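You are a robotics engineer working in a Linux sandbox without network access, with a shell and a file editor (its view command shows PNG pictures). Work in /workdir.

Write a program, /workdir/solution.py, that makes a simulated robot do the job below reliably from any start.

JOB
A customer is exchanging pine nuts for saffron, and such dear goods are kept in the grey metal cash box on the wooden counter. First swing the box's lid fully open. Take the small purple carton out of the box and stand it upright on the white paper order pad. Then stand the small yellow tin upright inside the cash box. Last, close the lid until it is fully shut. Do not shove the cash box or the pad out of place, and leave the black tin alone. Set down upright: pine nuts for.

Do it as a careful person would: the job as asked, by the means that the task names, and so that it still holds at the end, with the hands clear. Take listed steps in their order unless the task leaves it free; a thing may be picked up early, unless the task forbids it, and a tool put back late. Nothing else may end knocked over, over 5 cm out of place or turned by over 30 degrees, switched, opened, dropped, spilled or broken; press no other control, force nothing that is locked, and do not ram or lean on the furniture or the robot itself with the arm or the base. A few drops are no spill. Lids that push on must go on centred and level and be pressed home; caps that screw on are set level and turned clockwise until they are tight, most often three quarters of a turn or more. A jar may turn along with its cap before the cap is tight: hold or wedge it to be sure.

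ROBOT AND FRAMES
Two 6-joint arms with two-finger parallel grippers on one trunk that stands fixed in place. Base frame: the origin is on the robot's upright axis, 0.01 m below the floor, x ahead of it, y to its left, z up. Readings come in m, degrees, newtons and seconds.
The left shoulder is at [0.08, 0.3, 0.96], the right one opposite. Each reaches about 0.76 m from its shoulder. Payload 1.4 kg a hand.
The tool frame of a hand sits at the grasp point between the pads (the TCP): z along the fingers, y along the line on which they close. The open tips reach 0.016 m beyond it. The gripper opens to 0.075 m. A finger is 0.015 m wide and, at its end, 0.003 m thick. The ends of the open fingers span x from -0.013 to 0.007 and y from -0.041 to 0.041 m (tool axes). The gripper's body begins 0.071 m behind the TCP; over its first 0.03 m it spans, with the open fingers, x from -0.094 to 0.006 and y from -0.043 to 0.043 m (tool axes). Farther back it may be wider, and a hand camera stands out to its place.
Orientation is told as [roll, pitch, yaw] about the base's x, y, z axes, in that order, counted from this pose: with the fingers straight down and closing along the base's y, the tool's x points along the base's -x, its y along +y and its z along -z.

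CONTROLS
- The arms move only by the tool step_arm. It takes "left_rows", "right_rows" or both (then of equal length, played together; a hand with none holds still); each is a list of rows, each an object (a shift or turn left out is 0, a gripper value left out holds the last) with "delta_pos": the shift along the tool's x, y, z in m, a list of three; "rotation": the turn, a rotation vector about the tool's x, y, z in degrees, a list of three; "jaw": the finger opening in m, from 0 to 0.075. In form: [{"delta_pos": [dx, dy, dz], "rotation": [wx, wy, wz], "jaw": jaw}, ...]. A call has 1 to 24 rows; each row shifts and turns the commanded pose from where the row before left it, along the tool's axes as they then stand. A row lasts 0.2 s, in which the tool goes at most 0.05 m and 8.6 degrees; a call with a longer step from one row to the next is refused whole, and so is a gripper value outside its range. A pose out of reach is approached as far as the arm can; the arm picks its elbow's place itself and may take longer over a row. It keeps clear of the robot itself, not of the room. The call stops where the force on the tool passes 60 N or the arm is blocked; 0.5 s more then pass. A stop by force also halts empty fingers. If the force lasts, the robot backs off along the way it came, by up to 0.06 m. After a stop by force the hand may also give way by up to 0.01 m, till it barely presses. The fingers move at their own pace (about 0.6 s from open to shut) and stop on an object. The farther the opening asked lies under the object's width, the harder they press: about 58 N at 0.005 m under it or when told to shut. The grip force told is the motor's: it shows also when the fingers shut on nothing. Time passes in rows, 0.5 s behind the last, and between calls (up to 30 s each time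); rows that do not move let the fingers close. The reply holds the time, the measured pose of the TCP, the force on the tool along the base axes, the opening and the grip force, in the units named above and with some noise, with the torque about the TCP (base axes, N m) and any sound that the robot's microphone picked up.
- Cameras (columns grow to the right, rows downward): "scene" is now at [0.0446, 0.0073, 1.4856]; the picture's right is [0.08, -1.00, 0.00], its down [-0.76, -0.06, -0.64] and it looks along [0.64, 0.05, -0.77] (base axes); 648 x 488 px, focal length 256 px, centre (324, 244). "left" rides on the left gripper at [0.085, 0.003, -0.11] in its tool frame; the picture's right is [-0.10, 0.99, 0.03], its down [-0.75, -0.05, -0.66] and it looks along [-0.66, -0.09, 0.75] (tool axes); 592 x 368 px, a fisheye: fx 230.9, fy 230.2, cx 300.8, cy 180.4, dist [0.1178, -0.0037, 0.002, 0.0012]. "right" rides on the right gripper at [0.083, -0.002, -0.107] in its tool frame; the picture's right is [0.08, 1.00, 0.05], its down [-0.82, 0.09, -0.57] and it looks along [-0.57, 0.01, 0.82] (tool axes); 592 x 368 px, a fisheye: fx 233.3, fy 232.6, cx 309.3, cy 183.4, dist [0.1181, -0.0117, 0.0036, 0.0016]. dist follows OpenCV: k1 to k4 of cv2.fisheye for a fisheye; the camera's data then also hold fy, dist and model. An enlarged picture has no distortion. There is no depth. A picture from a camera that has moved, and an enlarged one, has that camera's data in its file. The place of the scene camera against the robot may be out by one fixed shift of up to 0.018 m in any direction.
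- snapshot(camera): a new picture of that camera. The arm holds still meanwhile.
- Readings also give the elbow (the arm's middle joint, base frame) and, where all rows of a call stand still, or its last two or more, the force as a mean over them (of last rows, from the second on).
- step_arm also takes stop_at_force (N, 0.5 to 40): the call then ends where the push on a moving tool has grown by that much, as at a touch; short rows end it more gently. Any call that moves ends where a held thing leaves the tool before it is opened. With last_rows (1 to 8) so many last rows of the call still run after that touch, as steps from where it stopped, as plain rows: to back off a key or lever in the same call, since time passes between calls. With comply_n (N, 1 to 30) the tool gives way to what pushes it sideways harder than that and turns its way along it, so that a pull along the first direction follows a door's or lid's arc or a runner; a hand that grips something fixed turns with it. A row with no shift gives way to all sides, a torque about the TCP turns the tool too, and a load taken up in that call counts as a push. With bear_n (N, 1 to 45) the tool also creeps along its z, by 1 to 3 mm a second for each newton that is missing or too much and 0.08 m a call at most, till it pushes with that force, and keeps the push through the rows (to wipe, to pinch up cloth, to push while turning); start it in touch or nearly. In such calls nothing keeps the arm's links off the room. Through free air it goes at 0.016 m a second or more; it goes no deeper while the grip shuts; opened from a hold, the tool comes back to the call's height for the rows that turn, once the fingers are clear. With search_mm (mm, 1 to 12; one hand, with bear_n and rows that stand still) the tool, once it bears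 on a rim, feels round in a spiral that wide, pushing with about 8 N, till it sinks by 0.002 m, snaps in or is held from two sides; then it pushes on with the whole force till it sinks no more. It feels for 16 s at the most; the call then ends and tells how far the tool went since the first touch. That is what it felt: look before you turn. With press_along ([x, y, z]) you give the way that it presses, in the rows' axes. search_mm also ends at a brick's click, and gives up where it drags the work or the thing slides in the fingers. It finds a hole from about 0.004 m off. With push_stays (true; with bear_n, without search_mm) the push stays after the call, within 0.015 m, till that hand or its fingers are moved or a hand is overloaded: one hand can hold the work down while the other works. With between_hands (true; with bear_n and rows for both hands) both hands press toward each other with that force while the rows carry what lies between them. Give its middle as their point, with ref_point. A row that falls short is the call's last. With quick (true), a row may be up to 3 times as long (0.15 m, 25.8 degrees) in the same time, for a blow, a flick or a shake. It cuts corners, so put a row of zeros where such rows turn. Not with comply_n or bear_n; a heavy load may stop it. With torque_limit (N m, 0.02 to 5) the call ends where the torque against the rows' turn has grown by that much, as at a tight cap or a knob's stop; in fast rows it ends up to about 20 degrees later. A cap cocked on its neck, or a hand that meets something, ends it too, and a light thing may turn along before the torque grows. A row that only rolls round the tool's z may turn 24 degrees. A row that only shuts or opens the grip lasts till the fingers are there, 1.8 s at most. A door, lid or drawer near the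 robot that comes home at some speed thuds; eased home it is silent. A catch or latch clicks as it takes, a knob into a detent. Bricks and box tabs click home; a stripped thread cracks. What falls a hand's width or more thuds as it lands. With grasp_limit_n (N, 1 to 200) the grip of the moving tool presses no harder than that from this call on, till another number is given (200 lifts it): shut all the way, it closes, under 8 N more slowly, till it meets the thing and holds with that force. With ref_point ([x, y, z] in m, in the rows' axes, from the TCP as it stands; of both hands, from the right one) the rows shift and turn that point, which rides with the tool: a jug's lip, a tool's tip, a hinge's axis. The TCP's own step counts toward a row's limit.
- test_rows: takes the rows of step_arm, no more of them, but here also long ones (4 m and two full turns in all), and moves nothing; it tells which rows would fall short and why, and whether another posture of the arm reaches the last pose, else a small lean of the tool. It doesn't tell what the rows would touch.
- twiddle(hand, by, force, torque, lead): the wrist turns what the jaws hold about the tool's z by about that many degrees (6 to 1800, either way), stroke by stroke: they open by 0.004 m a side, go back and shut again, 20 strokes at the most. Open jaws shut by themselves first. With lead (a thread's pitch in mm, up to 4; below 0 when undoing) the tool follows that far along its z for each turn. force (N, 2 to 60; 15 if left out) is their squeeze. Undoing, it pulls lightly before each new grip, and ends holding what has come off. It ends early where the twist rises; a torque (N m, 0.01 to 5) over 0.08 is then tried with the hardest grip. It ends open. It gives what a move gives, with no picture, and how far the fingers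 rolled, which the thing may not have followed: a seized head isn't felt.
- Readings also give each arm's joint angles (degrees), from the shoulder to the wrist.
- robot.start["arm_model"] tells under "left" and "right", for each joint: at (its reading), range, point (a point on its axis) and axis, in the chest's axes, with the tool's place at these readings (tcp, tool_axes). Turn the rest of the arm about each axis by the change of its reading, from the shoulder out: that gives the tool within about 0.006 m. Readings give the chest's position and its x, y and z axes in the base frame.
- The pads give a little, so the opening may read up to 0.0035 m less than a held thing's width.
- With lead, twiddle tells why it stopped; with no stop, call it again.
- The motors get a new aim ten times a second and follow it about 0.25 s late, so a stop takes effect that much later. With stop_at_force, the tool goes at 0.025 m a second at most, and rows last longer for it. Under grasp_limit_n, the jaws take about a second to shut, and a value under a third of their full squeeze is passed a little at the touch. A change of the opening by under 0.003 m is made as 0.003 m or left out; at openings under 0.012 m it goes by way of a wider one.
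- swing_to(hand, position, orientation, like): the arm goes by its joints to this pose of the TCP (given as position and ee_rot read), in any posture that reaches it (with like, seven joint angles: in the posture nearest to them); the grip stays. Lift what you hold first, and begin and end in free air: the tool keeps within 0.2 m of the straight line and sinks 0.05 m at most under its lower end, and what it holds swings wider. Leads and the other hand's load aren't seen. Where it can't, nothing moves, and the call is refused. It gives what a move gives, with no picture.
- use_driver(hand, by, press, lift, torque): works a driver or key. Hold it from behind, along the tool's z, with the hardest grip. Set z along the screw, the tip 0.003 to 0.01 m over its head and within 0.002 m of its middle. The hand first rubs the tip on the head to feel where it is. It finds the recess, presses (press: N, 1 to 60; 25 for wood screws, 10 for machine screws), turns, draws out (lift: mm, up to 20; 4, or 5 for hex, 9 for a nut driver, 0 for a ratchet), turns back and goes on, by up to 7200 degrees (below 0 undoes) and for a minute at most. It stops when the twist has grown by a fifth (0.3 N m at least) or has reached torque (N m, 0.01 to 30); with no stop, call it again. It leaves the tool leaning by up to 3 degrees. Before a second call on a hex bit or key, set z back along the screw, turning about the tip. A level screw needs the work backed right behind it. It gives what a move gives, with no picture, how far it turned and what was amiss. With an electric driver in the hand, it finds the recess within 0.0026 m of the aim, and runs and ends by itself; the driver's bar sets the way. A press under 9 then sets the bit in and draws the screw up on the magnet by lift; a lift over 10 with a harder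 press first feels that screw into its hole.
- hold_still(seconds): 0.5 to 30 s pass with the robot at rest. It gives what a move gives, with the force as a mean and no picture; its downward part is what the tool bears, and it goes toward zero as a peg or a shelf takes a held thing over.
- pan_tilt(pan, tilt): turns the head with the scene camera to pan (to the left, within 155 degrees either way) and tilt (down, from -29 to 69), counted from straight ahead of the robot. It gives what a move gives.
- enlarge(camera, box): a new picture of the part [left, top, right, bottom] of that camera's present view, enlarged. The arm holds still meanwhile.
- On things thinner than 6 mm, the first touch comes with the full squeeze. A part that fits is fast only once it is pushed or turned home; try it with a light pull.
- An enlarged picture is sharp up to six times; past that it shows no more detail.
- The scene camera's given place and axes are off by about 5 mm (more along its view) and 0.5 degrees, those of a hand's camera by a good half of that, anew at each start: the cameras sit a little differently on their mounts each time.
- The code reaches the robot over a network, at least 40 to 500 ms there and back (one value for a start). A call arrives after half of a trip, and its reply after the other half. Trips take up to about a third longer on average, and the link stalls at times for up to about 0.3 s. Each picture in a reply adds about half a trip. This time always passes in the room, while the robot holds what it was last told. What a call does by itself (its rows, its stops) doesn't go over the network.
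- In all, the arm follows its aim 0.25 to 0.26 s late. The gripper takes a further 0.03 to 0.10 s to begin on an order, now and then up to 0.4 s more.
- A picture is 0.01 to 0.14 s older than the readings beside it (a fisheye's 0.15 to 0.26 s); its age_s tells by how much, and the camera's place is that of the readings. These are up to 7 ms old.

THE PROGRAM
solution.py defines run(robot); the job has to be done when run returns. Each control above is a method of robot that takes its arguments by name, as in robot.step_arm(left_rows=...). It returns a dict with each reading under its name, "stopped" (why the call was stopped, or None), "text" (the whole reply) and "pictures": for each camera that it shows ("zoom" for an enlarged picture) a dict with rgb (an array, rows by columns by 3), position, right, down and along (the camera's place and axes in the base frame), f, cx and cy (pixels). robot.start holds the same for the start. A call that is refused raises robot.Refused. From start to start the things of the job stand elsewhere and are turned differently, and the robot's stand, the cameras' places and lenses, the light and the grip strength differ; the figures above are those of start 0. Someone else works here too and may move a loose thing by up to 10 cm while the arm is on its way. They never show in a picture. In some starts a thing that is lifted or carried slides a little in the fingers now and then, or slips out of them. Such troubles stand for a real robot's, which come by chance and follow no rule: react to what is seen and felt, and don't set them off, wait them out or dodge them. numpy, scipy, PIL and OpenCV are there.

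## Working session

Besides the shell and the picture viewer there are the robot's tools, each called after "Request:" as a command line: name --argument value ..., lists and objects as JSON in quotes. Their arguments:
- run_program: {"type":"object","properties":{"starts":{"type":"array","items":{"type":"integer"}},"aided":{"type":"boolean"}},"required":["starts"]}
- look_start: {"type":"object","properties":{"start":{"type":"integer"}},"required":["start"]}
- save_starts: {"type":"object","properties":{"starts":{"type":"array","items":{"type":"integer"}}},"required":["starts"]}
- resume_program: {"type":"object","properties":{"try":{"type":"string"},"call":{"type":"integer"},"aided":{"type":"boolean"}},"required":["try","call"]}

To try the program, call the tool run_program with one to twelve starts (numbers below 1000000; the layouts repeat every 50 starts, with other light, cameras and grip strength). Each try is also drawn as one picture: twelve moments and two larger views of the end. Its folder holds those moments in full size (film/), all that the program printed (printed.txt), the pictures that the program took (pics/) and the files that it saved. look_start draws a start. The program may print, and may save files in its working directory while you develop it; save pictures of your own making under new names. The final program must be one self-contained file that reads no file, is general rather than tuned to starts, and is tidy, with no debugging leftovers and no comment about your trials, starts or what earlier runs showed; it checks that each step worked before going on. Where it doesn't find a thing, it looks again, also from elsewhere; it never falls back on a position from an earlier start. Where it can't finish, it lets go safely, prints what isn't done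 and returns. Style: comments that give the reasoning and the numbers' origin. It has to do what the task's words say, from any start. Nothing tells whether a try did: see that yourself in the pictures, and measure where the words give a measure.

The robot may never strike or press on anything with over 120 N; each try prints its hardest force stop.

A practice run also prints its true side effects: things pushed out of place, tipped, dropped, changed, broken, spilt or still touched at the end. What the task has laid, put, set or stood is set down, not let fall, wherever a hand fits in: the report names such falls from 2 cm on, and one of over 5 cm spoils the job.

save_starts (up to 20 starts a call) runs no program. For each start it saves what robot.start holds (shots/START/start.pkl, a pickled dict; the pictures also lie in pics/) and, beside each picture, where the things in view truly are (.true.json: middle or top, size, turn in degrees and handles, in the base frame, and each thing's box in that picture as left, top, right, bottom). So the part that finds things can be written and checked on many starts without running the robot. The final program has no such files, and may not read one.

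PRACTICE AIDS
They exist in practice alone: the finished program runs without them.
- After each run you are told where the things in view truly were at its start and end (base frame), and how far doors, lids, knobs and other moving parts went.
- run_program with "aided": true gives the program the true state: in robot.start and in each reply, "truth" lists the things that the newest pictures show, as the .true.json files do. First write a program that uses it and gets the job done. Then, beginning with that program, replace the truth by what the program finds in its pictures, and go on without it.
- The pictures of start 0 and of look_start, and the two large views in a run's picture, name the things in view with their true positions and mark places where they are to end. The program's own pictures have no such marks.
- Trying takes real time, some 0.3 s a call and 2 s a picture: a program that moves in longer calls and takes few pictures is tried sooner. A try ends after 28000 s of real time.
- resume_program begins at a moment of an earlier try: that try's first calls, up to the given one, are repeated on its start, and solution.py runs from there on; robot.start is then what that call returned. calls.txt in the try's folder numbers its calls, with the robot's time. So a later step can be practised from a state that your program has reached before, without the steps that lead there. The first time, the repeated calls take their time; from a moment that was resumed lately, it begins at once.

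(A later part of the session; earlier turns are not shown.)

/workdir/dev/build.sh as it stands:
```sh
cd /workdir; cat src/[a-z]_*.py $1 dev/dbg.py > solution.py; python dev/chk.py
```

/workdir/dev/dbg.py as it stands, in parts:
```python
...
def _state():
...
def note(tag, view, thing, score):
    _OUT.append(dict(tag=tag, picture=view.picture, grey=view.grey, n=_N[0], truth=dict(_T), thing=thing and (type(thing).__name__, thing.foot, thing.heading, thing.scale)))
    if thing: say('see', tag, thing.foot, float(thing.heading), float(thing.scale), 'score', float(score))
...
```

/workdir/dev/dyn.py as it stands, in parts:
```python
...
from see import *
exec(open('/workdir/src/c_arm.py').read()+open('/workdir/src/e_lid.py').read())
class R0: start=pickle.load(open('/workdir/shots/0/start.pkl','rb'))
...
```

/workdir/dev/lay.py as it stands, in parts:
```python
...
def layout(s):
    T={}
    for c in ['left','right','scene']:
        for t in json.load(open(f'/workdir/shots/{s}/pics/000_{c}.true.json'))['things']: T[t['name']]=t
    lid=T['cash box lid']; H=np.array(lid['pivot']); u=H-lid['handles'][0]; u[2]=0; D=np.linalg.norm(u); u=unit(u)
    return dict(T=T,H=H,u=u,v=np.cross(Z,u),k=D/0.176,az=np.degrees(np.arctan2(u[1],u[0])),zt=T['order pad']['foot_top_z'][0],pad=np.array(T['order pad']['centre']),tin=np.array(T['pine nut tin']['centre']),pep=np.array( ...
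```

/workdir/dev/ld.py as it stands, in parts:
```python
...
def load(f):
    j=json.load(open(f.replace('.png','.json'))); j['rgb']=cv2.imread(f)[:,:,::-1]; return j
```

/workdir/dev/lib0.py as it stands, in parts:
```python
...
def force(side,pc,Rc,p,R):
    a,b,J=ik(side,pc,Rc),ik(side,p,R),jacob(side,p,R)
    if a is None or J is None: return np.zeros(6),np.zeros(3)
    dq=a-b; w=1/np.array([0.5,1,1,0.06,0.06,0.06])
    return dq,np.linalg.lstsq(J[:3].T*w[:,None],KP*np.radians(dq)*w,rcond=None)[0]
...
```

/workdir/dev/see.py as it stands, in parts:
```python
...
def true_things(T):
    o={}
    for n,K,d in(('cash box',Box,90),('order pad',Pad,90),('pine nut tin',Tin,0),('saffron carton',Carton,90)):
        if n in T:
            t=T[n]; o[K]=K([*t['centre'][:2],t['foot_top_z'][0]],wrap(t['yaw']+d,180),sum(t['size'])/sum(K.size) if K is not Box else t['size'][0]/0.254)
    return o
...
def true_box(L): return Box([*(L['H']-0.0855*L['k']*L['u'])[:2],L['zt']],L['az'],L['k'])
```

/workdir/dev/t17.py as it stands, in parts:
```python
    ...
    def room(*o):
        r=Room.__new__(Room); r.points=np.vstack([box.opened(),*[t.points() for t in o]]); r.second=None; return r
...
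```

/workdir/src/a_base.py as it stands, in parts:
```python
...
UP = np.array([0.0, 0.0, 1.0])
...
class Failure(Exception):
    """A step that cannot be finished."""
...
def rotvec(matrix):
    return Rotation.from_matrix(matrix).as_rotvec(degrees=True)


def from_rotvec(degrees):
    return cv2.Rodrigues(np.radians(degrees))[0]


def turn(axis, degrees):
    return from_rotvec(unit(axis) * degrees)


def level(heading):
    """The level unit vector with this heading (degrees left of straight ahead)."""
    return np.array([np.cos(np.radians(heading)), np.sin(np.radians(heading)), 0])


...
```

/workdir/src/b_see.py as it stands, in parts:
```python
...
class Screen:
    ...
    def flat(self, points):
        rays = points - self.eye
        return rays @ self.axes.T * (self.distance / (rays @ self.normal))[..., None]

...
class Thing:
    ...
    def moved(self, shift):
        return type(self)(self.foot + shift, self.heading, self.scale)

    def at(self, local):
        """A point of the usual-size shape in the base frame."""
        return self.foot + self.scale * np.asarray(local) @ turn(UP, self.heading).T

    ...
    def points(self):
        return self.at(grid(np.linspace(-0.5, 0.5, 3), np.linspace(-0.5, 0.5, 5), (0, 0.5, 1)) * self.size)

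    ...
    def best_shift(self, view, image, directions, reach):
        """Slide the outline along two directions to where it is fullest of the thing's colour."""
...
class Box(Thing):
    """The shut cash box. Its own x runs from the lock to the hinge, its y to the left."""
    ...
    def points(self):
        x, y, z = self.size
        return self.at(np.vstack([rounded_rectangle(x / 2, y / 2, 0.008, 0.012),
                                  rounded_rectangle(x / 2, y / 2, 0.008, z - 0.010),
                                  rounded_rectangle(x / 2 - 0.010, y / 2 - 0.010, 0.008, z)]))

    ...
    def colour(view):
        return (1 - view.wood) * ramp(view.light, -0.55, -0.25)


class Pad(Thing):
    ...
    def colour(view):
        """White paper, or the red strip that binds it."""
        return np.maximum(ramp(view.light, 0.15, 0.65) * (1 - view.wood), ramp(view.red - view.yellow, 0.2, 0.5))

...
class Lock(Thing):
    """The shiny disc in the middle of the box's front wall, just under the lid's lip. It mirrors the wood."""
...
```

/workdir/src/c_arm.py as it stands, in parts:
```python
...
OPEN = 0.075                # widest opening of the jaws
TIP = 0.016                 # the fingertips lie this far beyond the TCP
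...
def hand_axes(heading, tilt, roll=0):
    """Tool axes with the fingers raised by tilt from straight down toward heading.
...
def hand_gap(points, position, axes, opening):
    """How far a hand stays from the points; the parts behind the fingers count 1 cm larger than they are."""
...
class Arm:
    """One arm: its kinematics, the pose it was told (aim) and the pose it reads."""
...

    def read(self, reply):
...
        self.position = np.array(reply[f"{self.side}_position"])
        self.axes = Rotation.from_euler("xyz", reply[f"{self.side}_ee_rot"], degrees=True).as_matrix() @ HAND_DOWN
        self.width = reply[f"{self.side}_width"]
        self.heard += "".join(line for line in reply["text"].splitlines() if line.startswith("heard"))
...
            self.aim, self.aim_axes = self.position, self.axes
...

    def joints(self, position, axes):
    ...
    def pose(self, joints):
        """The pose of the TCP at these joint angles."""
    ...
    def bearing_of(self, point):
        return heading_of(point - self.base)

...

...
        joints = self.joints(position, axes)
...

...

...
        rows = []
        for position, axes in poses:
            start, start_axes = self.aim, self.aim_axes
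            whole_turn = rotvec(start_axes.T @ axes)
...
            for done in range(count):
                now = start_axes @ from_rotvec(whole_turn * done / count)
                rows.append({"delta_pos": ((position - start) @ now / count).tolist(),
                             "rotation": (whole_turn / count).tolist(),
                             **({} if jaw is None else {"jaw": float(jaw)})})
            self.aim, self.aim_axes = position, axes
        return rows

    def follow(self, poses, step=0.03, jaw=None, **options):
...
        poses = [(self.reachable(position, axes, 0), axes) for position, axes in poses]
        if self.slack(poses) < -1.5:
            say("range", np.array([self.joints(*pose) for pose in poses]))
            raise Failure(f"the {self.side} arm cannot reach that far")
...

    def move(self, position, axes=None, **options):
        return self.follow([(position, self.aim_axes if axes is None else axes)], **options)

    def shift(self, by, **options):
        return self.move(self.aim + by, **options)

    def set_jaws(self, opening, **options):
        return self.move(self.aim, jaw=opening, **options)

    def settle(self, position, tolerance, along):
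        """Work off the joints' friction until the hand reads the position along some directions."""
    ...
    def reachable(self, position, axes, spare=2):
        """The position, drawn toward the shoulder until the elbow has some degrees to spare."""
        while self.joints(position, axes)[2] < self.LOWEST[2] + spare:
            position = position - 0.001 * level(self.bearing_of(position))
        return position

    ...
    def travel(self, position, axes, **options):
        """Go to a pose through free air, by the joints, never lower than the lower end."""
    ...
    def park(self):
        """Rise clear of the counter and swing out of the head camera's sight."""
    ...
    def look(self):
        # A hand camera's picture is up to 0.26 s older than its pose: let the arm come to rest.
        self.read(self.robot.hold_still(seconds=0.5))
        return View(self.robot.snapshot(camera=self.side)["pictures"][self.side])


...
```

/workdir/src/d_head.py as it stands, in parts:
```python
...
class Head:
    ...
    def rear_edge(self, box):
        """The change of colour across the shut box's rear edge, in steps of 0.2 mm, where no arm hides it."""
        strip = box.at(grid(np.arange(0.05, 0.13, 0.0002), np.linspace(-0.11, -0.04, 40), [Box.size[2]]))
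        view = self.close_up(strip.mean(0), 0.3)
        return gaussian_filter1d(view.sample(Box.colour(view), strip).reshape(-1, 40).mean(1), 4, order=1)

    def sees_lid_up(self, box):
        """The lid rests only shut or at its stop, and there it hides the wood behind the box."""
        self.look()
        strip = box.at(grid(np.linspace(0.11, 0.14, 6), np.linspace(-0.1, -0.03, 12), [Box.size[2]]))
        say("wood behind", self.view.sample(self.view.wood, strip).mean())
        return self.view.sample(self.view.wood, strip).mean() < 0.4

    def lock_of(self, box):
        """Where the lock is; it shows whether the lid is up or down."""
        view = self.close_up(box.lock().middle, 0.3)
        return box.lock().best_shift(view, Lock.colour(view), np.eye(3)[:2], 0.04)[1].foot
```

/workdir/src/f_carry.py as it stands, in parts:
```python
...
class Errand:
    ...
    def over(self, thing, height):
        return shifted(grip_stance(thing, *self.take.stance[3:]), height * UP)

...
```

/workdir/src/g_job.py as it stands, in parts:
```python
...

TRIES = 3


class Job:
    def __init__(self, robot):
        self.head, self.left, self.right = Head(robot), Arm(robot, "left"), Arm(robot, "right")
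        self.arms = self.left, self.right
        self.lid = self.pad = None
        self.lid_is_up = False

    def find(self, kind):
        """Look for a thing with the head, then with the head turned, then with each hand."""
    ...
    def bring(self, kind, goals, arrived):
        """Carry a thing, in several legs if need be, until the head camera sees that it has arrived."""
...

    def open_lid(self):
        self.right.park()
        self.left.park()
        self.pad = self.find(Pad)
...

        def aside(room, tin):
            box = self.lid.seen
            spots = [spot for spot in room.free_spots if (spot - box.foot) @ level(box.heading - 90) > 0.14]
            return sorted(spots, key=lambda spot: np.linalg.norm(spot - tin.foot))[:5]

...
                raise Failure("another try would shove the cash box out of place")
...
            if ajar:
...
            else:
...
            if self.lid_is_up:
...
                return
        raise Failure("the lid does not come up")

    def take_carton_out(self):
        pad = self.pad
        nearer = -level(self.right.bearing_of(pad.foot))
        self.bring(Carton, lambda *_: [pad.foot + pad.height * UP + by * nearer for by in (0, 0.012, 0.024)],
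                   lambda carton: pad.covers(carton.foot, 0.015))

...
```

```bash
cd /workdir && mkdir -p old && cp -r src old/src_flick && python - <<'E'
import re
p='src/c_arm.py'; s=open(p).read()
a=s.index("    def pushing(self"); b=s.index("    def move(self, position")
s=s[:a]+'''    def lag(self, position, axes, force, point=(0, 0, 0)):
        """By how many degrees the soft joints give way when a point of the hand exerts a force."""
        joints = self.joints(position, axes)
        places = [origin + turned @ point for origin, turned in map(self.pose, [joints, *(joints + 0.01 * np.eye(6))])]
        return np.degrees((np.array(places[1:]) - places[0]) @ force / np.radians(0.01) / self.STIFFNESS)

    def pushing(self, position, axes, force, point=(0, 0, 0)):
        """The aim at which the hand exerts a force while it stays in this pose."""
        joints = self.joints(position, axes) + self.lag(position, axes, force, point)
        return self.pose(np.clip(joints, self.LOWEST, self.HIGHEST))

    def rows(self, poses, step, jaw=None):
        """The rows that lead the aim through the poses, step metres and 8 degrees a row at most."""
        rows = []
        for position, axes in poses:
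            start, start_axes = self.aim, self.aim_axes
            whole_turn = rotvec(start_axes.T @ axes)
            count = int(max(np.linalg.norm(position - start) / step, np.linalg.norm(whole_turn) / 8)) + 1
            for done in range(count):
                now = start_axes @ from_rotvec(whole_turn * done / count)
                rows.append({"delta_pos": ((position - start) @ now / count).tolist(),
                             "rotation": (whole_turn / count).tolist(),
                             **({} if jaw is None else {"jaw": float(jaw)})})
            self.aim, self.aim_axes = position, axes
        return rows

    def follow(self, poses, step=0.03, jaw=None, **options):
        """Go through the poses. False if the robot stopped the move."""
        poses = [(self.reachable(position, axes, 0), axes) for position, axes in poses]
        if self.slack(poses) < -1.5:
            say("range", np.array([self.joints(*pose) for pose in poses]))
            raise Failure(f"the {self.side} arm cannot reach that far")
        rows = self.rows(poses, step, jaw)
        return all(self.read(self.robot.step_arm(**{f"{self.side}_rows": rows[first:first + 24]}, **options))
                   for first in range(0, len(rows), 24))

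'''+s[b:]
s=s.replace('''    def read(self, reply):
''','''    def read(self, reply):
        """Take in a reply; False if the call was stopped, which sets the aim back to the hand."""
''').replace('''if line.startswith("heard"))
''','''if line.startswith("heard"))
        if reply.get("stopped"):
            self.aim, self.aim_axes = self.position, self.axes
        return not reply.get("stopped")
''')
s=s.rstrip()+'''


def move_together(aims):
    """Lead both arms to their new aims at the same pace, by the joints. False if the robot stopped the move."""
    spans = {arm: (arm.joints(arm.aim, arm.aim_axes), arm.joints(*aim)) for arm, aim in aims.items()}
    count = min(int(max(abs(end - start).max() for start, end in spans.values()) / 1.5) + 1, 24)
    rows = {f"{arm.side}_rows": arm.rows(map(arm.pose, np.linspace(*span, count + 1)[1:]), 0.05)
            for arm, span in spans.items()}
    reply = next(iter(aims)).robot.step_arm(**rows)
    return all([arm.read(reply) for arm in aims])


'''
open(p,'w').write(s)
E
cat > src/e_lid.py <<'E'
# ---------------------------------------------------------------- the lid

class LidHand:
    """A hand at the front of the cash box, with one finger above the other and the camera to the right."""

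    RIM = 0.170             # from the hinge to the lid's front wall
    LOWER_TIP = np.array([0, OPEN / 2, TIP])

    def __init__(self, arm, head, box):
        self.arm, self.head = arm, head
        # The box as the head sees it, and as this arm's own readings place it.
        self.seen = self.box = box
        self.ahead, self.leftward = level(box.heading), level(box.heading + 90)
        # The hand's heading against the box's, and how far left of the lock it works.
        self.skew = self.aside = 0

    def directions(self, angle):
        """Along the lid away from the hinge, and the way in which it opens."""
        swing = turn(self.leftward, angle)
        return swing @ -self.ahead, swing @ UP

    def rim(self, angle, inward=0.0):
        return (self.box.at(Box.HINGE) + self.aside * self.leftward
                + (self.RIM * self.box.scale - inward) * self.directions(angle)[0])

    def hand(self, point, tilt=80, deep=0.0, opening=OPEN):
        """The pose that has the lower fingertip so deep beyond the point."""
        axes = hand_axes(self.box.heading + self.skew, tilt, -90)
        return point - axes @ [0, opening / 2, TIP - deep], axes

    def before(self, height, gap=0.0, *posture):
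        """In front of the shut box; heights count from the seam between box and lid."""
        return self.hand(self.rim(0) - gap * self.ahead + height * UP, *posture)

    def bearing(self, angle, pose, inward=0.0):
        """The aim that bears the lid's weight, 2.3 N at the rim and none at 75 degrees, where it balances."""
        outward, opening = self.directions(angle)
        return self.arm.pushing(*pose, 2.3 * np.cos(np.radians(angle + 15)) * opening - inward * outward)

    def aim_at_lock(self, reach):
        """Correct the box's place, sideways and in height, by where the hand's camera sees the lock."""
        view, lock = self.arm.look(), self.box.lock()
        score, seen = lock.best_shift(view, Lock.colour(view), np.array([self.leftward, UP]), reach)
        note("lock", view, seen, score)
        say("lock shift", (seen.foot - lock.foot) * 1000, score)
        if score > Lock.least_score:
            self.box = self.box.moved(seen.foot - lock.foot)

    def touch(self, expected):
        """Creep up to the box. It slides at less force than the arm feels, but the head sees it move by 0.6 mm."""
        arm, edge = self.arm, self.head.rear_edge(self.seen)
        while (arm.aim - expected) @ self.ahead < 0.05 and arm.joints(arm.aim, arm.aim_axes)[2] > Arm.LOWEST[2] + 2:
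            arm.shift(0.004 * self.ahead)
            nudge = np.correlate(self.head.rear_edge(self.seen), edge, "full").argmax() - len(edge) + 1
            if nudge >= 3:
                say("touched", nudge * 0.2, (arm.position - expected) * 1000)
                self.box = self.box.moved((arm.position - expected) @ self.ahead * self.ahead)
                self.seen = self.seen.moved(0.0002 * nudge * self.ahead)
                return
        raise Failure("the finger does not meet the cash box")

    def follow_box(self, seen):
        """Keep up with a box that the head has seen move."""
        self.box, self.seen = self.box.moved(seen.foot - self.seen.foot), seen

    def withdraw(self):
        arm = self.arm
        backs = [(arm.aim - back * arm.aim_axes[:, 2], arm.aim_axes) for back in (0.015, 0.03, 0.045, 0.06)]
        arm.follow([(arm.aim, arm.aim_axes), *(pose for pose in backs if arm.slack([pose]) > 0)], step=0.015)
        arm.park()


class Lifter(LidHand):
    """The right hand: it pinches the lip above the lock and pulls the catch open."""

    TILT, JAWS = 85, 0.026

    def __init__(self, arm, head, box):
        super().__init__(arm, head, box)
        self.aside = 0.018

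        # The wrist's soft joint feels least of an upward pull with the fingers square to the forearm.
        def strength(skew):
            self.skew = skew
            slack = arm.slack([self.at_lip(-0.01), self.at_lip(0.05), self.at_lip(0.05, 0.07)])
            newtons = MOST_LAG / abs(arm.lag(*self.at_lip(), UP, (0, 0, TIP))).max()
            return min(newtons, 38) + 3 * min(slack, 8) - 0.3 * abs(skew)

        self.skew = max(range(-26, 31, 2), key=strength)
        say("lifter", self.skew, strength(self.skew) - 24 + 0.3 * abs(self.skew), arm.joints(*self.at_lip()))

    def at_lip(self, gap=0.0, above=0.0):
        """The lip is 10 mm thick and begins just above the seam."""
        return self.before(0.006 + above, gap, self.TILT, 0, 0)

    def is_clear_of(self, tin):
        return min(hand_gap(tin.points(), *self.at_lip(gap), self.JAWS) for gap in (0, 0.03, 0.06)) > 0.015

    def pinch_lip(self):
        arm = self.arm
        arm.travel(*self.at_lip(0.05, 0.07), jaw=self.JAWS)
        for _ in range(3):
            arm.move(*self.at_lip(0.03), jaw=self.JAWS, step=0.015)
            self.aim_at_lock(0.03)
            arm.move(*self.at_lip(0.018), step=0.008)
            arm.settle(self.at_lip()[0], 0.0015, np.array([self.leftward, UP]))
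            self.touch(self.at_lip()[0])
            arm.set_jaws(0, grasp_limit_n=200)
            say("lip", arm.width, (arm.position - self.at_lip()[0]) * 1000)
            if 0.004 < arm.width < 0.015:
                return
            arm.set_jaws(self.JAWS)
        raise Failure("the fingers get no hold of the lid's lip")

    def let_go(self):
        self.arm.move(self.arm.position, self.arm.axes, step=0.004)
        self.arm.set_jaws(self.JAWS)
        self.withdraw()


class Swinger(LidHand):
    """The left hand: it holds the box down while the catch is pulled, and swings the lid."""

    DEPTH = 0.029           # from the lid's rim to the inside of its top
    NAIL_TILT, NAIL_ASIDE = 42, 0.06

    def __init__(self, arm, head, box):
        super().__init__(arm, head, box)

        def ease(skew):
            self.skew = skew
            slack = arm.slack([self.before(-0.04, 0.06), self.before(0.07, 0.06),
                               self.hooking(62, 0.02, 3), self.hooking(3, -0.04)])
            bend = abs(arm.joints(*self.before(0))[4])
            position, axes = self.stretched(self.rim(Box.STOP), 80, 0.02)
            short = max((self.hand(self.rim(Box.STOP), 103, 0.02)[0] - position) @ self.ahead, 0)
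            return 4 * min(slack, 8) - 0.5 * max(bend, 25) - abs(skew) - 30 * axes[2, 2] - 2000 * short

        self.skew = self.swing_skew = max((-22, -15, -8, 0, 8, 15), key=ease)
        say("swinger", self.skew, ease(self.skew))

    def stretched(self, point, tilt, *fingers):
        """The hand's pose at a point, with the wrist lowered as far as the reach demands."""
        while tilt < 103 and self.arm.joints(*self.hand(point, tilt, *fingers))[2] < Arm.LOWEST[2] + 6:
            tilt += 1
        position, axes = self.hand(point, tilt, *fingers)
        return self.arm.reachable(position, axes, 3), axes

    def hooking(self, angle, deep, pull=0.0, below=0.0, opening=OPEN):
        """The lower finger lies so deep under the lid's front wall, flat from 80 degrees on, and pulls it outward."""
        tilt = np.interp(angle, (0, 30, 62, 80, Box.STOP), (53, 82, 100, 100, 80))
        return self.bearing(angle, self.stretched(self.rim(angle, 0.003 + below), tilt, deep, opening), -pull)

    def locate(self):
        """Sight the lock and touch the wall beside it."""
        arm = self.arm
        arm.travel(*self.before(0.07, 0.05), jaw=OPEN)
        arm.move(*self.before(-0.005, 0.05))
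        self.aim_at_lock(0.05)
        for gap in (0.04, 0.015, 0.015):
            arm.move(*self.before(-0.022, gap))
            self.touch(self.before(-0.022)[0])
            touch = arm.position
            arm.move(*self.before(-0.03, 0.025), step=0.01)
            # With the distance known the sighting gives the true height: was it the wall, not the lip?
            self.aim_at_lock(0.024)
            say("touch height", (touch - self.before(0)[0])[2])
            if -0.036 < (touch - self.before(0)[0])[2] < -0.006:
                break
        arm.park()

    def set_nail(self, skew):
        """Put the lower fingertip against the lid's wall, from where it will slide down into the seam."""
        arm = self.arm
        self.skew, self.aside = skew, self.NAIL_ASIDE
        arm.travel(*self.before(0.08, 0.014, self.NAIL_TILT), jaw=OPEN)
        arm.move(*self.before(0.014, 0.014, self.NAIL_TILT), step=0.012)
        arm.settle(self.before(0.014, 0, self.NAIL_TILT)[0], 0.002, np.array([self.leftward, UP]))
        arm.shift(0.024 * self.ahead, step=0.005)
        say("nail", self.tip() * 1000, arm.joints(arm.position, arm.axes))

    def tip(self):
        """How far the lower fingertip is ahead of, left of and above its place in the seam."""
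        return (self.arm.position + self.arm.axes @ self.LOWER_TIP - self.rim(0)) @ turn(UP, self.box.heading)

    def swing_up(self, start):
        """Lead the lid right to its stop; falling there, it could throw the box over.

        The finger's friction brakes it. A pinch this deep would jam and lever the box about.
        """
        arm, deep, poses = self.arm, self.DEPTH * self.box.scale, []
        for angle, self.skew in np.linspace((start + 5, self.skew), (56, self.swing_skew), 10):
            poses.append(self.hooking(angle, np.interp(angle, (35, 56), (0.02, deep))))
        arm.follow(poses[:5], step=0.01)
        say("half", (arm.position - arm.aim) * 1000)
        arm.follow(poses[5:], step=0.01)
        say("inside", (arm.position - arm.aim) * 1000)
        for angles in ((62, 65), (71, 74), (78, 82), (86, 89), (92, 95), (98, 101), (104,)):
            arm.follow([self.hooking(angle, deep, 2.5) for angle in angles], step=0.005)
            say("arc", angles[-1], (arm.position - arm.aim) * 1000)
        arm.move(*self.hooking(Box.STOP - 2, deep, below=0.025), step=0.005)
        say("let go")
        self.withdraw()

    def pinch(self, deep):
        """Take the open lid by its front wall; the lower finger goes first, so that it lies flat."""
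        arm = self.arm
        arm.travel(*self.hooking(Box.STOP, -0.05, below=0.025), jaw=OPEN)
        arm.move(*self.hooking(Box.STOP, deep, below=0.025), step=0.008)
        for opening in (OPEN, 0.055, 0.035, 0.02):
            arm.move(*self.hooking(Box.STOP, deep, 1, opening=opening), jaw=opening, step=0.008, grasp_limit_n=20)
        arm.set_jaws(0)
        say("pinched", arm.width, (arm.position - arm.aim) * 1000)

    def let_down(self, deep):
        """Draw the lid past its balance, let it ride down on the lower finger and slip that out."""
        arm = self.arm
        for angles in ((103, 101), (98, 95), (91, 87), range(82, 59, -5)):
            arm.follow([self.hooking(angle, deep, 0.5, opening=0.012) for angle in angles], step=0.004, jaw=0)
            say("pull", angles[-1], arm.width, (arm.position - arm.aim) * 1000)
        for opening in (0.035, 0.055, OPEN):
            arm.move(*self.hooking(58, deep, opening=opening), jaw=opening, step=0.008)
        arm.follow([self.hooking(angle, 0.017) for angle in range(54, 3, -5)], step=0.01)
        say("low")
        arm.move(*self.hooking(2, -0.04), step=0.004)
        say("out", arm.heard)
        arm.park()

    def press(self):
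        """Push on the lid's front until the aim lies 4 cm under it, which takes 5 to 10 N."""
        arm = self.arm
        spot = self.box.at((-0.06, 0, Box.size[2]))
        axes = hand_axes(arm.bearing_of(spot), 50)
        arm.travel(arm.reachable(spot + 0.06 * UP, axes), axes, jaw=0.03)
        arm.follow([(arm.reachable(spot + height * UP, axes), axes) for height in (0.02, -0.04)], step=0.01)
        say("pressed")
        arm.move(arm.reachable(spot + 0.07 * UP, axes))
        arm.park()

    def close(self):
        # Where the fingers would have to point upward to reach the lip, take the rim nearer to the arm.
        self.skew = self.swing_skew
        for self.aside in (0, 0.045, 0.09):
            if self.hooking(Box.STOP, 0.024)[1][2, 2] < 0.09:
                break
        say("aside", self.aside)
        for deep in (0.024, 0.032, 0.04, 0.05):
            self.arm.heard = ""
            self.pinch(deep)
            self.let_down(deep)
            if not self.head.sees_lid_up(self.seen):
                if "click" not in self.arm.heard:
                    self.press()
                return
        raise Failure("the lid does not come down")


AJAR = 14                   # degrees; the finger then lies under the lid's rim and above the carton
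MOST_LAG = 21               # degrees; with a joint farther behind its aim the robot takes the arm for blocked
PD, SKEW_A = 0.3, -15


def pull_catch(swinger, lifter):
    """Pull the lip up harder and harder while the nail holds the box down. True once the lid lies on that finger."""
    left, right, ahead = swinger.arm, lifter.arm, swinger.ahead
    nail, lip = (left.position, left.axes), (right.position, right.axes)

    def strain(lift, down):
        push = (2.5 + PD * down) * ahead
        return move_together({left: left.pushing(left.position, nail[1], push - down * UP, LidHand.LOWER_TIP),
                              right: right.pushing(*lip, lift * UP - 0.8 * push, (0, 0, TIP))})

    for down in (3, 6, 9, 12):
        strain(3, down)
        say("seat", down, swinger.tip() * 1000)
    for lift in range(8, 39, 3):
        heights = np.array([left.position[2], right.position[2]])
        if swinger.tip()[2] < -0.014 or not strain(lift, max(lift - 3, 12)):
            break
        sunk, risen = (heights - [left.position[2], right.position[2]]) * [1, -1]
        say("pull", lift, swinger.tip() * 1000, (right.position - lip[0]) * 1000, right.width)
        if sunk > 0.01:
            break
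        if risen > 0.008:
            ajar = lifter.bearing(AJAR, (lip[0] + lifter.rim(AJAR) - lifter.rim(0), lip[1]))
            move_together({left: swinger.hand(swinger.rim(AJAR) - 0.008 * UP, swinger.NAIL_TILT, 0.02), right: ajar})
            say("relaxed", swinger.tip() * 1000, (right.position - lip[0]) * 1000, right.width)
            left.move(*swinger.bearing(AJAR, swinger.hand(swinger.rim(AJAR), swinger.NAIL_TILT + 5, 0.024), 1), step=0.005)
            say("propped", swinger.tip() * 1000, (right.position - lip[0]) * 1000, right.width)
            return True
    move_together({left: nail, right: lip})
    return False


E
python - <<'E'
p='/workdir/src/g_job.py'; s=open(p).read()
a=s.index("    def open_lid"); b=s.index("    def take_carton_out")
s=s[:a]+'''    def open_lid(self):
        self.right.park()
        self.left.park()
        self.pad = self.find(Pad)
        place = self.find(Box).foot

        def aside(room, tin):
            box = self.lid.seen
            spots = [spot for spot in room.free_spots if (spot - box.foot) @ level(box.heading - 90) > 0.14]
            return sorted(spots, key=lambda spot: np.linalg.norm(spot - tin.foot))[:5]

        for _ in range(TRIES):
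            box = self.find(Box)
            if np.linalg.norm(box.foot - place) > 0.035:
                raise Failure("another try would shove the cash box out of place")
            self.lid = swinger = Swinger(self.left, self.head, box)
            lifter, lock = Lifter(self.right, self.head, box), self.head.lock_of(box)
            self.bring(Tin, aside, lifter.is_clear_of)
            swinger.locate()
            # The left hand has found how far the head misjudges the box; that roughly holds for the right one.
            lifter.seen, lifter.box = swinger.seen, swinger.box
            lifter.pinch_lip()
            swinger.follow_box(lifter.seen)
            swinger.set_nail(min(lifter.skew, 0) + SKEW_A)
            ajar = pull_catch(swinger, lifter)
            lifter.let_go()
            say("lifter gone", swinger.tip() * 1000)
            if ajar:
                swinger.swing_up(AJAR)
            else:
                swinger.withdraw()
            swinger.follow_box(box.moved(self.head.lock_of(box) - lock))
            say("pushed", (swinger.seen.foot - box.foot) * 1000)
            self.lid_is_up = self.head.sees_lid_up(swinger.seen)
            if self.lid_is_up:
                for hand in (swinger, lifter):
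                    hand.arm.offset = (hand.box.foot - hand.seen.foot) @ hand.ahead * hand.ahead
                return
        raise Failure("the lid does not come up")

'''+s[b:]
s=s.replace("class Job:","TRIES = 3\n\n\nclass Job:")
open(p,'w').write(s)
E
cat > dev/x_open.py <<'E'
TRIES=1
def run(robot):
    job=Job(robot); job.open_lid(); print('RES',_state()[:40])
E
sh dev/build.sh dev/x_open.py
cat > dev/t32.py <<'E'
from see import *
say=lambda *a:None
exec(open('/workdir/src/c_arm.py').read()+open('/workdir/src/e_lid.py').read())
class R0: start=pickle.load(open('/workdir/shots/0/start.pkl','rb'))
L,R=Arm(R0,'left'),Arm(R0,'right')
for s in range(50):
    box=true_box(layout(s)); a,b=Swinger(L,None,box),Lifter(R,None,box); tin=true_things(layout(s)['T']).get(Tin)
    sl=L.slack([a.before(-0.04, 0.06), a.before(0.07, 0.06), a.hooking(62, 0.02, 3), a.hooking(3, -0.04)])
    up=a.hooking(Box.STOP,0.024)[1][2,2]
    a.skew,a.aside=min(b.skew,0)+SKEW_A,0.06
    print(s,f'h {box.heading:3.0f} B skew {b.skew:3d} cap {MOST_LAG/abs(R.lag(*b.at_lip(),UP-0.25*a.ahead,(0,0,TIP))).max():.0f} q5 {R.joints(*b.at_lip())[4]:.0f} {R.joints(*b.at_lip())[4]+R.lag(*b.at_lip(),32*UP-9*a.ahead,(0,0,TIP))[4]:.0f} sl {R.slack([b.at_lip(-0.01),b.at_lip(0.05)]):.0f} clear {tin and b.is_clear_of(tin)} | swing {a.swing_skew} sl {sl:.0f} up {up:.2f} nail sl {L.slack([a.before(0,0,42),a.before(0.08,0.014,42)]):.0f}')
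E
cd dev; python t32.py
```

```text
0 h  -8 B skew   0 cap 51 q5 -74 -87 sl 9 clear True | swing 0 sl 9 up -0.17 nail sl 33
1 h   6 B skew -12 cap 41 q5 -69 -81 sl 14 clear True | swing -15 sl 9 up -0.16 nail sl 26
2 h -13 B skew  18 cap 27 q5 -56 -61 sl 12 clear True | swing 0 sl 17 up -0.13 nail sl 37
3 h   1 B skew  -2 cap 41 q5 -69 -80 sl 14 clear True | swing 0 sl 5 up -0.17 nail sl 32
4 h   0 B skew  10 cap 23 q5 -47 -51 sl 16 clear True | swing 0 sl 20 up 0.19 nail sl 39
5 h  14 B skew -10 cap 40 q5 -69 -80 sl 14 clear True | swing -22 sl 5 up -0.17 nail sl 14
6 h  21 B skew -26 cap 42 q5 -69 -83 sl 14 clear True | swing -15 sl -0 up -0.17 nail sl 20
7 h   5 B skew -18 cap 42 q5 -69 -83 sl 14 clear True | swing -15 sl 13 up -0.16 nail sl 34
8 h   9 B skew -16 cap 41 q5 -69 -81 sl 14 clear True | swing -22 sl 14 up -0.16 nail sl 27
9 h -12 B skew   0 cap 39 q5 -68 -78 sl 14 clear True | swing 0 sl 12 up 0.03 nail sl 31
10 h -10 B skew   0 cap 45 q5 -72 -83 sl 11 clear True | swing 0 sl 14 up -0.16 nail sl 35
11 h  -6 B skew  16 cap 24 q5 -50 -54 sl 15 clear True | swing 0 sl 20 up -0.09 nail sl 40
12 h  -9 B skew  -4 cap 40 q5 -69 -79 sl 14 clear True | swing 0 sl 8 up -0.16 nail sl 31
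13 h  17 B skew -24 cap 42 q5 -69 -83 sl 15 clear True | swing -22 sl 10 up -0.17 nail sl 31
14 h   5 B skew -18 cap 40 q5 -68 -81 sl 14 clear True | swing -22 sl 12 up -0.09 nail sl 25
15 h  -1 B skew   0 cap 43 q5 -71 -82 sl 12 clear True | swing 0 sl 2 up -0.17 nail sl 32
16 h  -7 B skew  -4 cap 40 q5 -69 -79 sl 14 clear True | swing -8 sl 13 up -0.16 nail sl 28
17 h   0 B skew -10 cap 39 q5 -68 -80 sl 15 clear True | swing 0 sl 9 up -0.15 nail sl 37
18 h   0 B skew -10 cap 41 q5 -69 -81 sl 14 clear True | swing 0 sl 9 up -0.17 nail sl 38
19 h  14 B skew -22 cap 43 q5 -70 -84 sl 14 clear False | swing -15 sl 10 up -0.17 nail sl 36
20 h   2 B skew -14 cap 41 q5 -69 -81 sl 14 clear True | swing -8 sl 8 up -0.07 nail sl 32
21 h   1 B skew -10 cap 40 q5 -68 -80 sl 15 clear True | swing 0 sl 10 up -0.17 nail sl 39
22 h  11 B skew -20 cap 43 q5 -70 -83 sl 14 clear True | swing -15 sl 11 up -0.17 nail sl 35
23 h  -4 B skew -10 cap 41 q5 -69 -81 sl 13 clear True | swing -8 sl 9 up -0.13 nail sl 29
24 h  -1 B skew  -4 cap 40 q5 -68 -79 sl 14 clear True | swing -8 sl 14 up -0.17 nail sl 31
25 h   6 B skew -18 cap 43 q5 -70 -83 sl 13 clear True | swing -15 sl 10 up -0.16 nail sl 31
26 h  -2 B skew  -4 cap 40 q5 -69 -80 sl 13 clear True | swing 0 sl 14 up -0.17 nail sl 42
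27 h   4 B skew -18 cap 42 q5 -69 -83 sl 12 clear True | swing -22 sl 7 up -0.16 nail sl 20
28 h   6 B skew -16 cap 42 q5 -69 -82 sl 14 clear True | swing -15 sl 11 up -0.16 nail sl 31
29 h   8 B skew -20 cap 36 q5 -66 -78 sl 9 clear True | swing -8 sl 12 up 0.25 nail sl 38
30 h -21 B skew  14 cap 43 q5 -71 -81 sl 12 clear True | swing 0 sl 9 up -0.17 nail sl 40
31 h -13 B skew   0 cap 48 q5 -73 -86 sl 10 clear True | swing 0 sl 17 up -0.16 nail sl 42
32 h -18 B skew   0 cap 52 q5 -75 -88 sl 8 clear True | swing 0 sl 21 up -0.02 nail sl 41
33 h  21 B skew -26 cap 34 q5 -63 -76 sl 21 clear True | swing -22 sl 2 up -0.17 nail sl 23
34 h   8 B skew -18 cap 42 q5 -70 -83 sl 13 clear True | swing -22 sl 10 up -0.16 nail sl 24
35 h  -2 B skew  -2 cap 39 q5 -68 -78 sl 14 clear True | swing -8 sl 11 up -0.17 nail sl 25
36 h  -2 B skew  -4 cap 39 q5 -68 -78 sl 15 clear True | swing 0 sl 12 up -0.17 nail sl 36
37 h   9 B skew -10 cap 39 q5 -68 -79 sl 15 clear True | swing -22 sl 12 up -0.17 nail sl 21
38 h  15 B skew -24 cap 43 q5 -69 -84 sl 13 clear True | swing -22 sl 1 up -0.17 nail sl 21
39 h   7 B skew -16 cap 41 q5 -69 -82 sl 14 clear True | swing -22 sl 13 up -0.16 nail sl 25
40 h -13 B skew   2 cap 52 q5 -75 -88 sl 8 clear True | swing 0 sl 10 up -0.16 nail sl 39
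41 h -14 B skew   4 cap 49 q5 -73 -85 sl 9 clear True | swing 0 sl 11 up -0.17 nail sl 32
42 h   3 B skew  -8 cap 40 q5 -68 -80 sl 15 clear True | swing 0 sl 8 up -0.17 nail sl 37
43 h   6 B skew -26 cap 40 q5 -68 -82 sl 16 clear True | swing -15 sl 8 up 0.16 nail sl 34
44 h  -6 B skew  20 cap 21 q5 -43 -45 sl 14 clear False | swing 0 sl 25 up -0.00 nail sl 38
45 h -20 B skew   4 cap 53 q5 -75 -88 sl 8 clear True | swing 0 sl 18 up -0.13 nail sl 41
46 h  -3 B skew  -8 cap 42 q5 -70 -81 sl 14 clear True | swing 0 sl 11 up -0.15 nail sl 38
47 h -23 B skew  18 cap 35 q5 -65 -71 sl 15 clear False | swing 0 sl 18 up -0.17 nail sl 37
48 h  -1 B skew  -6 cap 41 q5 -69 -80 sl 13 clear True | swing -8 sl 8 up -0.17 nail sl 26
49 h  12 B skew -22 cap 42 q5 -69 -83 sl 14 clear True | swing -22 sl 9 up -0.16 nail sl 27
```

Request:
run_program --starts '[59,62,64,65]' --aided true

```text
start 59: the program ran to its end; ended at 114 s after 102 calls; force stops 0; side effects: none; picture: runs/075_start59/film.png
truly, at the start (base frame, m): cash box lid middle [0.569, -0.012, 0.987], turned to -0.0 degrees (shut 0.0, open 105.0); saffron carton middle [0.55, -0.008, 0.94], turned 78.0 degrees; order pad middle [0.604, -0.312, 0.91], turned -43.0 degrees; pine nut tin middle [0.379, -0.145, 0.936], turned -16.0 degrees; pepper tin middle [0.388, -0.39, 0.936], turned 93.0 degrees; cash box middle [0.571, -0.012, 0.934], turned -102.0 degrees; cash register void key middle [0.611, -0.491, 1.074], slid to -0.0 (shut 0.0, open 0.004)
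truly, at the end (base frame, m): cash box lid middle [0.582, -0.011, 0.987], turned to -0.0 degrees (shut 0.0, open 105.0); saffron carton middle [0.563, -0.006, 0.94], turned 75.0 degrees; order pad middle [0.604, -0.312, 0.91], turned -43.0 degrees; pine nut tin middle [0.379, -0.145, 0.936], turned -16.0 degrees; pepper tin middle [0.388, -0.39, 0.936], turned 93.0 degrees; cash register void key middle [0.611, -0.491, 1.074], slid to -0.0 (shut 0.0, open 0.004); cash register drawer release key middle [0.605, -0.543, 1.074], slid to -0.0 (shut 0.0, open 0.004); cash register total key middle [0.594, -0.646, 1.074], slid to -0.0 (shut 0.0, open 0.004); cash register bag key middle [0.661, -0.497, 1.074], slid to -0.0 (shut 0.0, open 0.004); cash register juice key middle [0.655, -0.548, 1.074], slid to -0.0 (shut 0.0, open 0.004); cash register chestnuts key middle [0.65, -0.6, 1.074], slid to -0.0 (shut 0.0, open 0.004); cash register drawer middle [0.603, -0.641, 0.94], slid to 0.0 (shut 0.0, open 0.24); cash register parsley key middle [0.644, -0.652, 1.074], slid to -0.0 (shut 0.0, open 0.004); cash register granita key middle [0.71, -0.502, 1.074], slid to -0.0 (shut 0.0, open 0.004); cash register wine key middle [0.705, -0.554, 1.074], slid to -0.0 (shut 0.0, open 0.004)
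truly, parts that move: cash box lid turns from 0 (shut) to 105 (open) degrees: -0 at the start, -0 to -0 on the way, -0 at the end; cash register void key slides from 0 (shut) to 4 (open) mm: -0 at the start, -0 to -0 on the way, -0 at the end; cash register drawer release key slides from 0 (shut) to 4 (open) mm: -0 at the start, -0 to -0 on the way, -0 at the end; cash register total key slides from 0 (shut) to 4 (open) mm: -0 at the start, -0 to -0 on the way, -0 at the end; cash register bag key slides from 0 (shut) to 4 (open) mm: -0 at the start, -0 to -0 on the way, -0 at the end; cash register juice key slides from 0 (shut) to 4 (open) mm: -0 at the start, -0 to -0 on the way, -0 at the end; cash register chestnuts key slides from 0 (shut) to 4 (open) mm: -0 at the start, -0 to -0 on the way, -0 at the end; cash register drawer slides from 0 (shut) to 240 (open) mm: 0 at the start, 0 to 0 on the way, 0 at the end
Failure('the lid does not come up')

start 62: the program ran to its end; ended at 103 s after 101 calls; force stops 0; side effects: none; picture: runs/075_start62/film.png
truly, at the start (base frame, m): cash box lid middle [0.562, -0.016, 0.975], turned to -0.0 degrees (shut 0.0, open 105.0); saffron carton middle [0.545, -0.014, 0.936], turned 82.0 degrees; order pad middle [0.547, -0.308, 0.906], turned 96.0 degrees; pine nut tin middle [0.412, -0.235, 0.931], turned 105.0 degrees; pepper tin middle [0.395, -0.377, 0.931], turned 99.0 degrees; cash register drawer release key middle [0.6, -0.515, 1.07], slid to -0.0 (shut 0.0, open 0.004); cash register void key middle [0.605, -0.463, 1.07], slid to -0.0 (shut 0.0, open 0.004); cash register total key middle [0.589, -0.618, 1.07], slid to -0.0 (shut 0.0, open 0.004); cash register drawer middle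 [0.598, -0.613, 0.936], slid to 0.0 (shut 0.0, open 0.24); cash register juice key middle [0.65, -0.52, 1.07], slid to -0.0 (shut 0.0, open 0.004); cash register bag key middle [0.655, -0.468, 1.07], slid to -0.0 (shut 0.0, open 0.004); cash register chestnuts key middle [0.644, -0.572, 1.07], slid to -0.0 (shut 0.0, open 0.004); cash box middle [0.564, -0.017, 0.927], turned -98.0 degrees; cash register parsley key middle [0.639, -0.624, 1.07], slid to -0.0 (shut 0.0, open 0.004)
truly, at the end (base frame, m): cash box lid middle [0.582, -0.014, 0.975], turned to -0.0 degrees (shut 0.0, open 105.0); saffron carton middle [0.628, 0.042, 0.936], turned 72.0 degrees; order pad middle [0.547, -0.308, 0.906], turned 96.0 degrees; pine nut tin middle [0.412, -0.235, 0.931], turned 105.0 degrees; pepper tin middle [0.395, -0.377, 0.931], turned 99.0 degrees; cash register void key middle [0.605, -0.463, 1.07], slid to -0.0 (shut 0.0, open 0.004); cash register drawer release key middle [0.6, -0.515, 1.07], slid to -0.0 (shut 0.0, open 0.004); cash register total key middle [0.589, -0.618, 1.07], slid to -0.0 (shut 0.0, open 0.004); cash register bag key middle [0.655, -0.468, 1.07], slid to -0.0 (shut 0.0, open 0.004); cash register juice key middle [0.65, -0.52, 1.07], slid to -0.0 (shut 0.0, open 0.004); cash register chestnuts key middle [0.644, -0.572, 1.07], slid to -0.0 (shut 0.0, open 0.004); cash register drawer middle [0.598, -0.613, 0.936], slid to 0.0 (shut 0.0, open 0.24); cash register parsley key middle [0.639, -0.624, 1.07], slid to -0.0 (shut 0.0, open 0.004); cash register granita key middle [0.705, -0.474, 1.07], slid to -0.0 (shut 0.0, open 0.004); cash register wine key middle [0.699, -0.525, 1.07], slid to -0.0 (shut 0.0, open 0.004); cash register oil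 key middle [0.694, -0.577, 1.07], slid to -0.0 (shut 0.0, open 0.004)
truly, parts that move: cash box lid turns from 0 (shut) to 105 (open) degrees: -0 at the start, -0 to -0 on the way, -0 at the end; cash register drawer release key slides from 0 (shut) to 4 (open) mm: -0 at the start, -0 to -0 on the way, -0 at the end; cash register void key slides from 0 (shut) to 4 (open) mm: -0 at the start, -0 to -0 on the way, -0 at the end; cash register total key slides from 0 (shut) to 4 (open) mm: -0 at the start, -0 to -0 on the way, -0 at the end; cash register drawer slides from 0 (shut) to 240 (open) mm: 0 at the start, 0 to 0 on the way, 0 at the end; cash register juice key slides from 0 (shut) to 4 (open) mm: -0 at the start, -0 to -0 on the way, -0 at the end; cash register bag key slides from 0 (shut) to 4 (open) mm: -0 at the start, -0 to -0 on the way, -0 at the end; cash register chestnuts key slides from 0 (shut) to 4 (open) mm: -0 at the start, -0 to -0 on the way, -0 at the end
Failure('the lid does not come up')

start 64: the program ran to its end; ended at 118 s after 112 calls; force stops 0; side effects: none; picture: runs/075_start64/film.png
truly, at the start (base frame, m): cash box lid middle [0.555, -0.036, 0.979], turned to -0.0 degrees (shut 0.0, open 105.0); saffron carton middle [0.536, -0.038, 0.931], turned 95.0 degrees; order pad middle [0.632, -0.275, 0.902], turned 98.0 degrees; pine nut tin middle [0.487, -0.267, 0.928], turned -156.0 degrees; pepper tin middle [0.393, -0.384, 0.928], turned 119.0 degrees; cash box middle [0.558, -0.036, 0.926], turned -85.0 degrees; cash register void key middle [0.616, -0.449, 1.066], slid to -0.0 (shut 0.0, open 0.004); cash register drawer release key middle [0.613, -0.501, 1.066], slid to -0.0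 (shut 0.0, open 0.004)
truly, at the end (base frame, m): cash box lid middle [0.569, -0.033, 0.979], turned to -0.0 degrees (shut 0.0, open 105.0); saffron carton middle [0.55, -0.034, 0.931], turned 92.0 degrees; order pad middle [0.632, -0.275, 0.902], turned 98.0 degrees; pine nut tin middle [0.487, -0.267, 0.928], turned -156.0 degrees; cash box top [0.571, -0.033, 0.902], turned -88.0 degrees; pepper tin middle [0.393, -0.384, 0.928], turned 119.0 degrees; cash register void key middle [0.616, -0.449, 1.066], slid to -0.0 (shut 0.0, open 0.004); cash register drawer release key middle [0.613, -0.501, 1.066], slid to -0.0 (shut 0.0, open 0.004); cash register total key middle [0.607, -0.605, 1.066], slid to -0.0 (shut 0.0, open 0.004); cash register bag key middle [0.666, -0.452, 1.066], slid to -0.0 (shut 0.0, open 0.004); cash register juice key middle [0.663, -0.504, 1.066], slid to -0.0 (shut 0.0, open 0.004); cash register chestnuts key middle [0.66, -0.556, 1.066], slid to -0.0 (shut 0.0, open 0.004); cash register drawer middle [0.616, -0.599, 0.932], slid to 0.0 (shut 0.0, open 0.24); cash register parsley key middle [0.657, -0.608, 1.066], slid to -0.0 (shut 0.0, open 0.004); cash register granita key middle [0.716, -0.455, 1.066], slid to -0.0 (shut 0.0, open 0.004)
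truly, parts that move: cash box lid turns from 0 (shut) to 105 (open) degrees: -0 at the start, -0 to -0 on the way, -0 at the end; cash register void key slides from 0 (shut) to 4 (open) mm: -0 at the start, -0 to -0 on the way, -0 at the end; cash register drawer release key slides from 0 (shut) to 4 (open) mm: -0 at the start, -0 to -0 on the way, -0 at the end; cash register bag key slides from 0 (shut) to 4 (open) mm: -0 at the start, -0 to -0 on the way, -0 at the end; cash register total key slides from 0 (shut) to 4 (open) mm: -0 at the start, -0 to -0 on the way, -0 at the end; cash register juice key slides from 0 (shut) to 4 (open) mm: -0 at the start, -0 to -0 on the way, -0 at the end; cash register chestnuts key slides from 0 (shut) to 4 (open) mm: -0 at the start, -0 to -0 on the way, -0 at the end; cash register drawer slides from 0 (shut) to 240 (open) mm: 0 at the start, 0 to 0 on the way, 0 at the end
Failure('the lid does not come up')

start 65: the program ran to its end; ended at 133 s after 119 calls; force stops 0; side effects: none; picture: runs/075_start65/film.png
truly, at the start (base frame, m): cash box lid middle [0.49, 0.125, 0.976], turned to -0.0 degrees (shut 0.0, open 105.0); saffron carton middle [0.472, 0.125, 0.934], turned 89.0 degrees; order pad middle [0.599, -0.167, 0.904], turned -144.0 degrees; pine nut tin middle [0.432, -0.126, 0.931], turned -48.0 degrees; pepper tin middle [0.408, -0.267, 0.931], turned 105.0 degrees; cash box middle [0.492, 0.125, 0.927], turned -91.0 degrees; cash register drawer middle [0.648, -0.487, 0.934], slid to 0.0 (shut 0.0, open 0.24); cash register void key middle [0.627, -0.338, 1.069], slid to -0.0 (shut 0.0, open 0.004); cash register drawer release key middle [0.631, -0.39, 1.069], slid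 to -0.0 (shut 0.0, open 0.004); cash register total key middle [0.64, -0.494, 1.069], slid to -0.0 (shut 0.0, open 0.004); cash register bag key middle [0.676, -0.334, 1.069], slid to -0.0 (shut 0.0, open 0.004); cash register juice key middle [0.681, -0.386, 1.069], slid to -0.0 (shut 0.0, open 0.004); cash register chestnuts key middle [0.685, -0.437, 1.069], slid to -0.0 (shut 0.0, open 0.004)
truly, at the end (base frame, m): cash box lid middle [0.509, 0.124, 0.976], turned to -0.0 degrees (shut 0.0, open 105.0); saffron carton middle [0.492, 0.125, 0.934], turned 89.0 degrees; order pad middle [0.599, -0.167, 0.904], turned -144.0 degrees; pine nut tin middle [0.432, -0.126, 0.931], turned -48.0 degrees; cash box middle [0.512, 0.124, 0.927], turned -91.0 degrees; pepper tin middle [0.408, -0.267, 0.931], turned 105.0 degrees; cash register void key middle [0.627, -0.338, 1.069], slid to -0.0 (shut 0.0, open 0.004)
truly, parts that move: cash box lid turns from 0 (shut) to 105 (open) degrees: -0 at the start, -0 to -0 on the way, -0 at the end; cash register drawer slides from 0 (shut) to 240 (open) mm: 0 at the start, 0 to 0 on the way, 0 at the end; cash register void key slides from 0 (shut) to 4 (open) mm: -0 at the start, -0 to -0 on the way, -0 at the end; cash register drawer release key slides from 0 (shut) to 4 (open) mm: -0 at the start, -0 to -0 on the way, -0 at the end; cash register total key slides from 0 (shut) to 4 (open) mm: -0 at the start, -0 to -0 on the way, -0 at the end; cash register bag key slides from 0 (shut) to 4 (open) mm: -0 at the start, -0 to -0 on the way, -0 at the end; cash register juice key slides from 0 (shut) to 4 (open) mm: -0 at the start, -0 to -0 on the way, -0 at the end; cash register chestnuts key slides from 0 (shut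) to 4 (open) mm: -0 at the start, -0 to -0 on the way, -0 at the end
RES lid -0.0 box 20,-1 y0 t0
```

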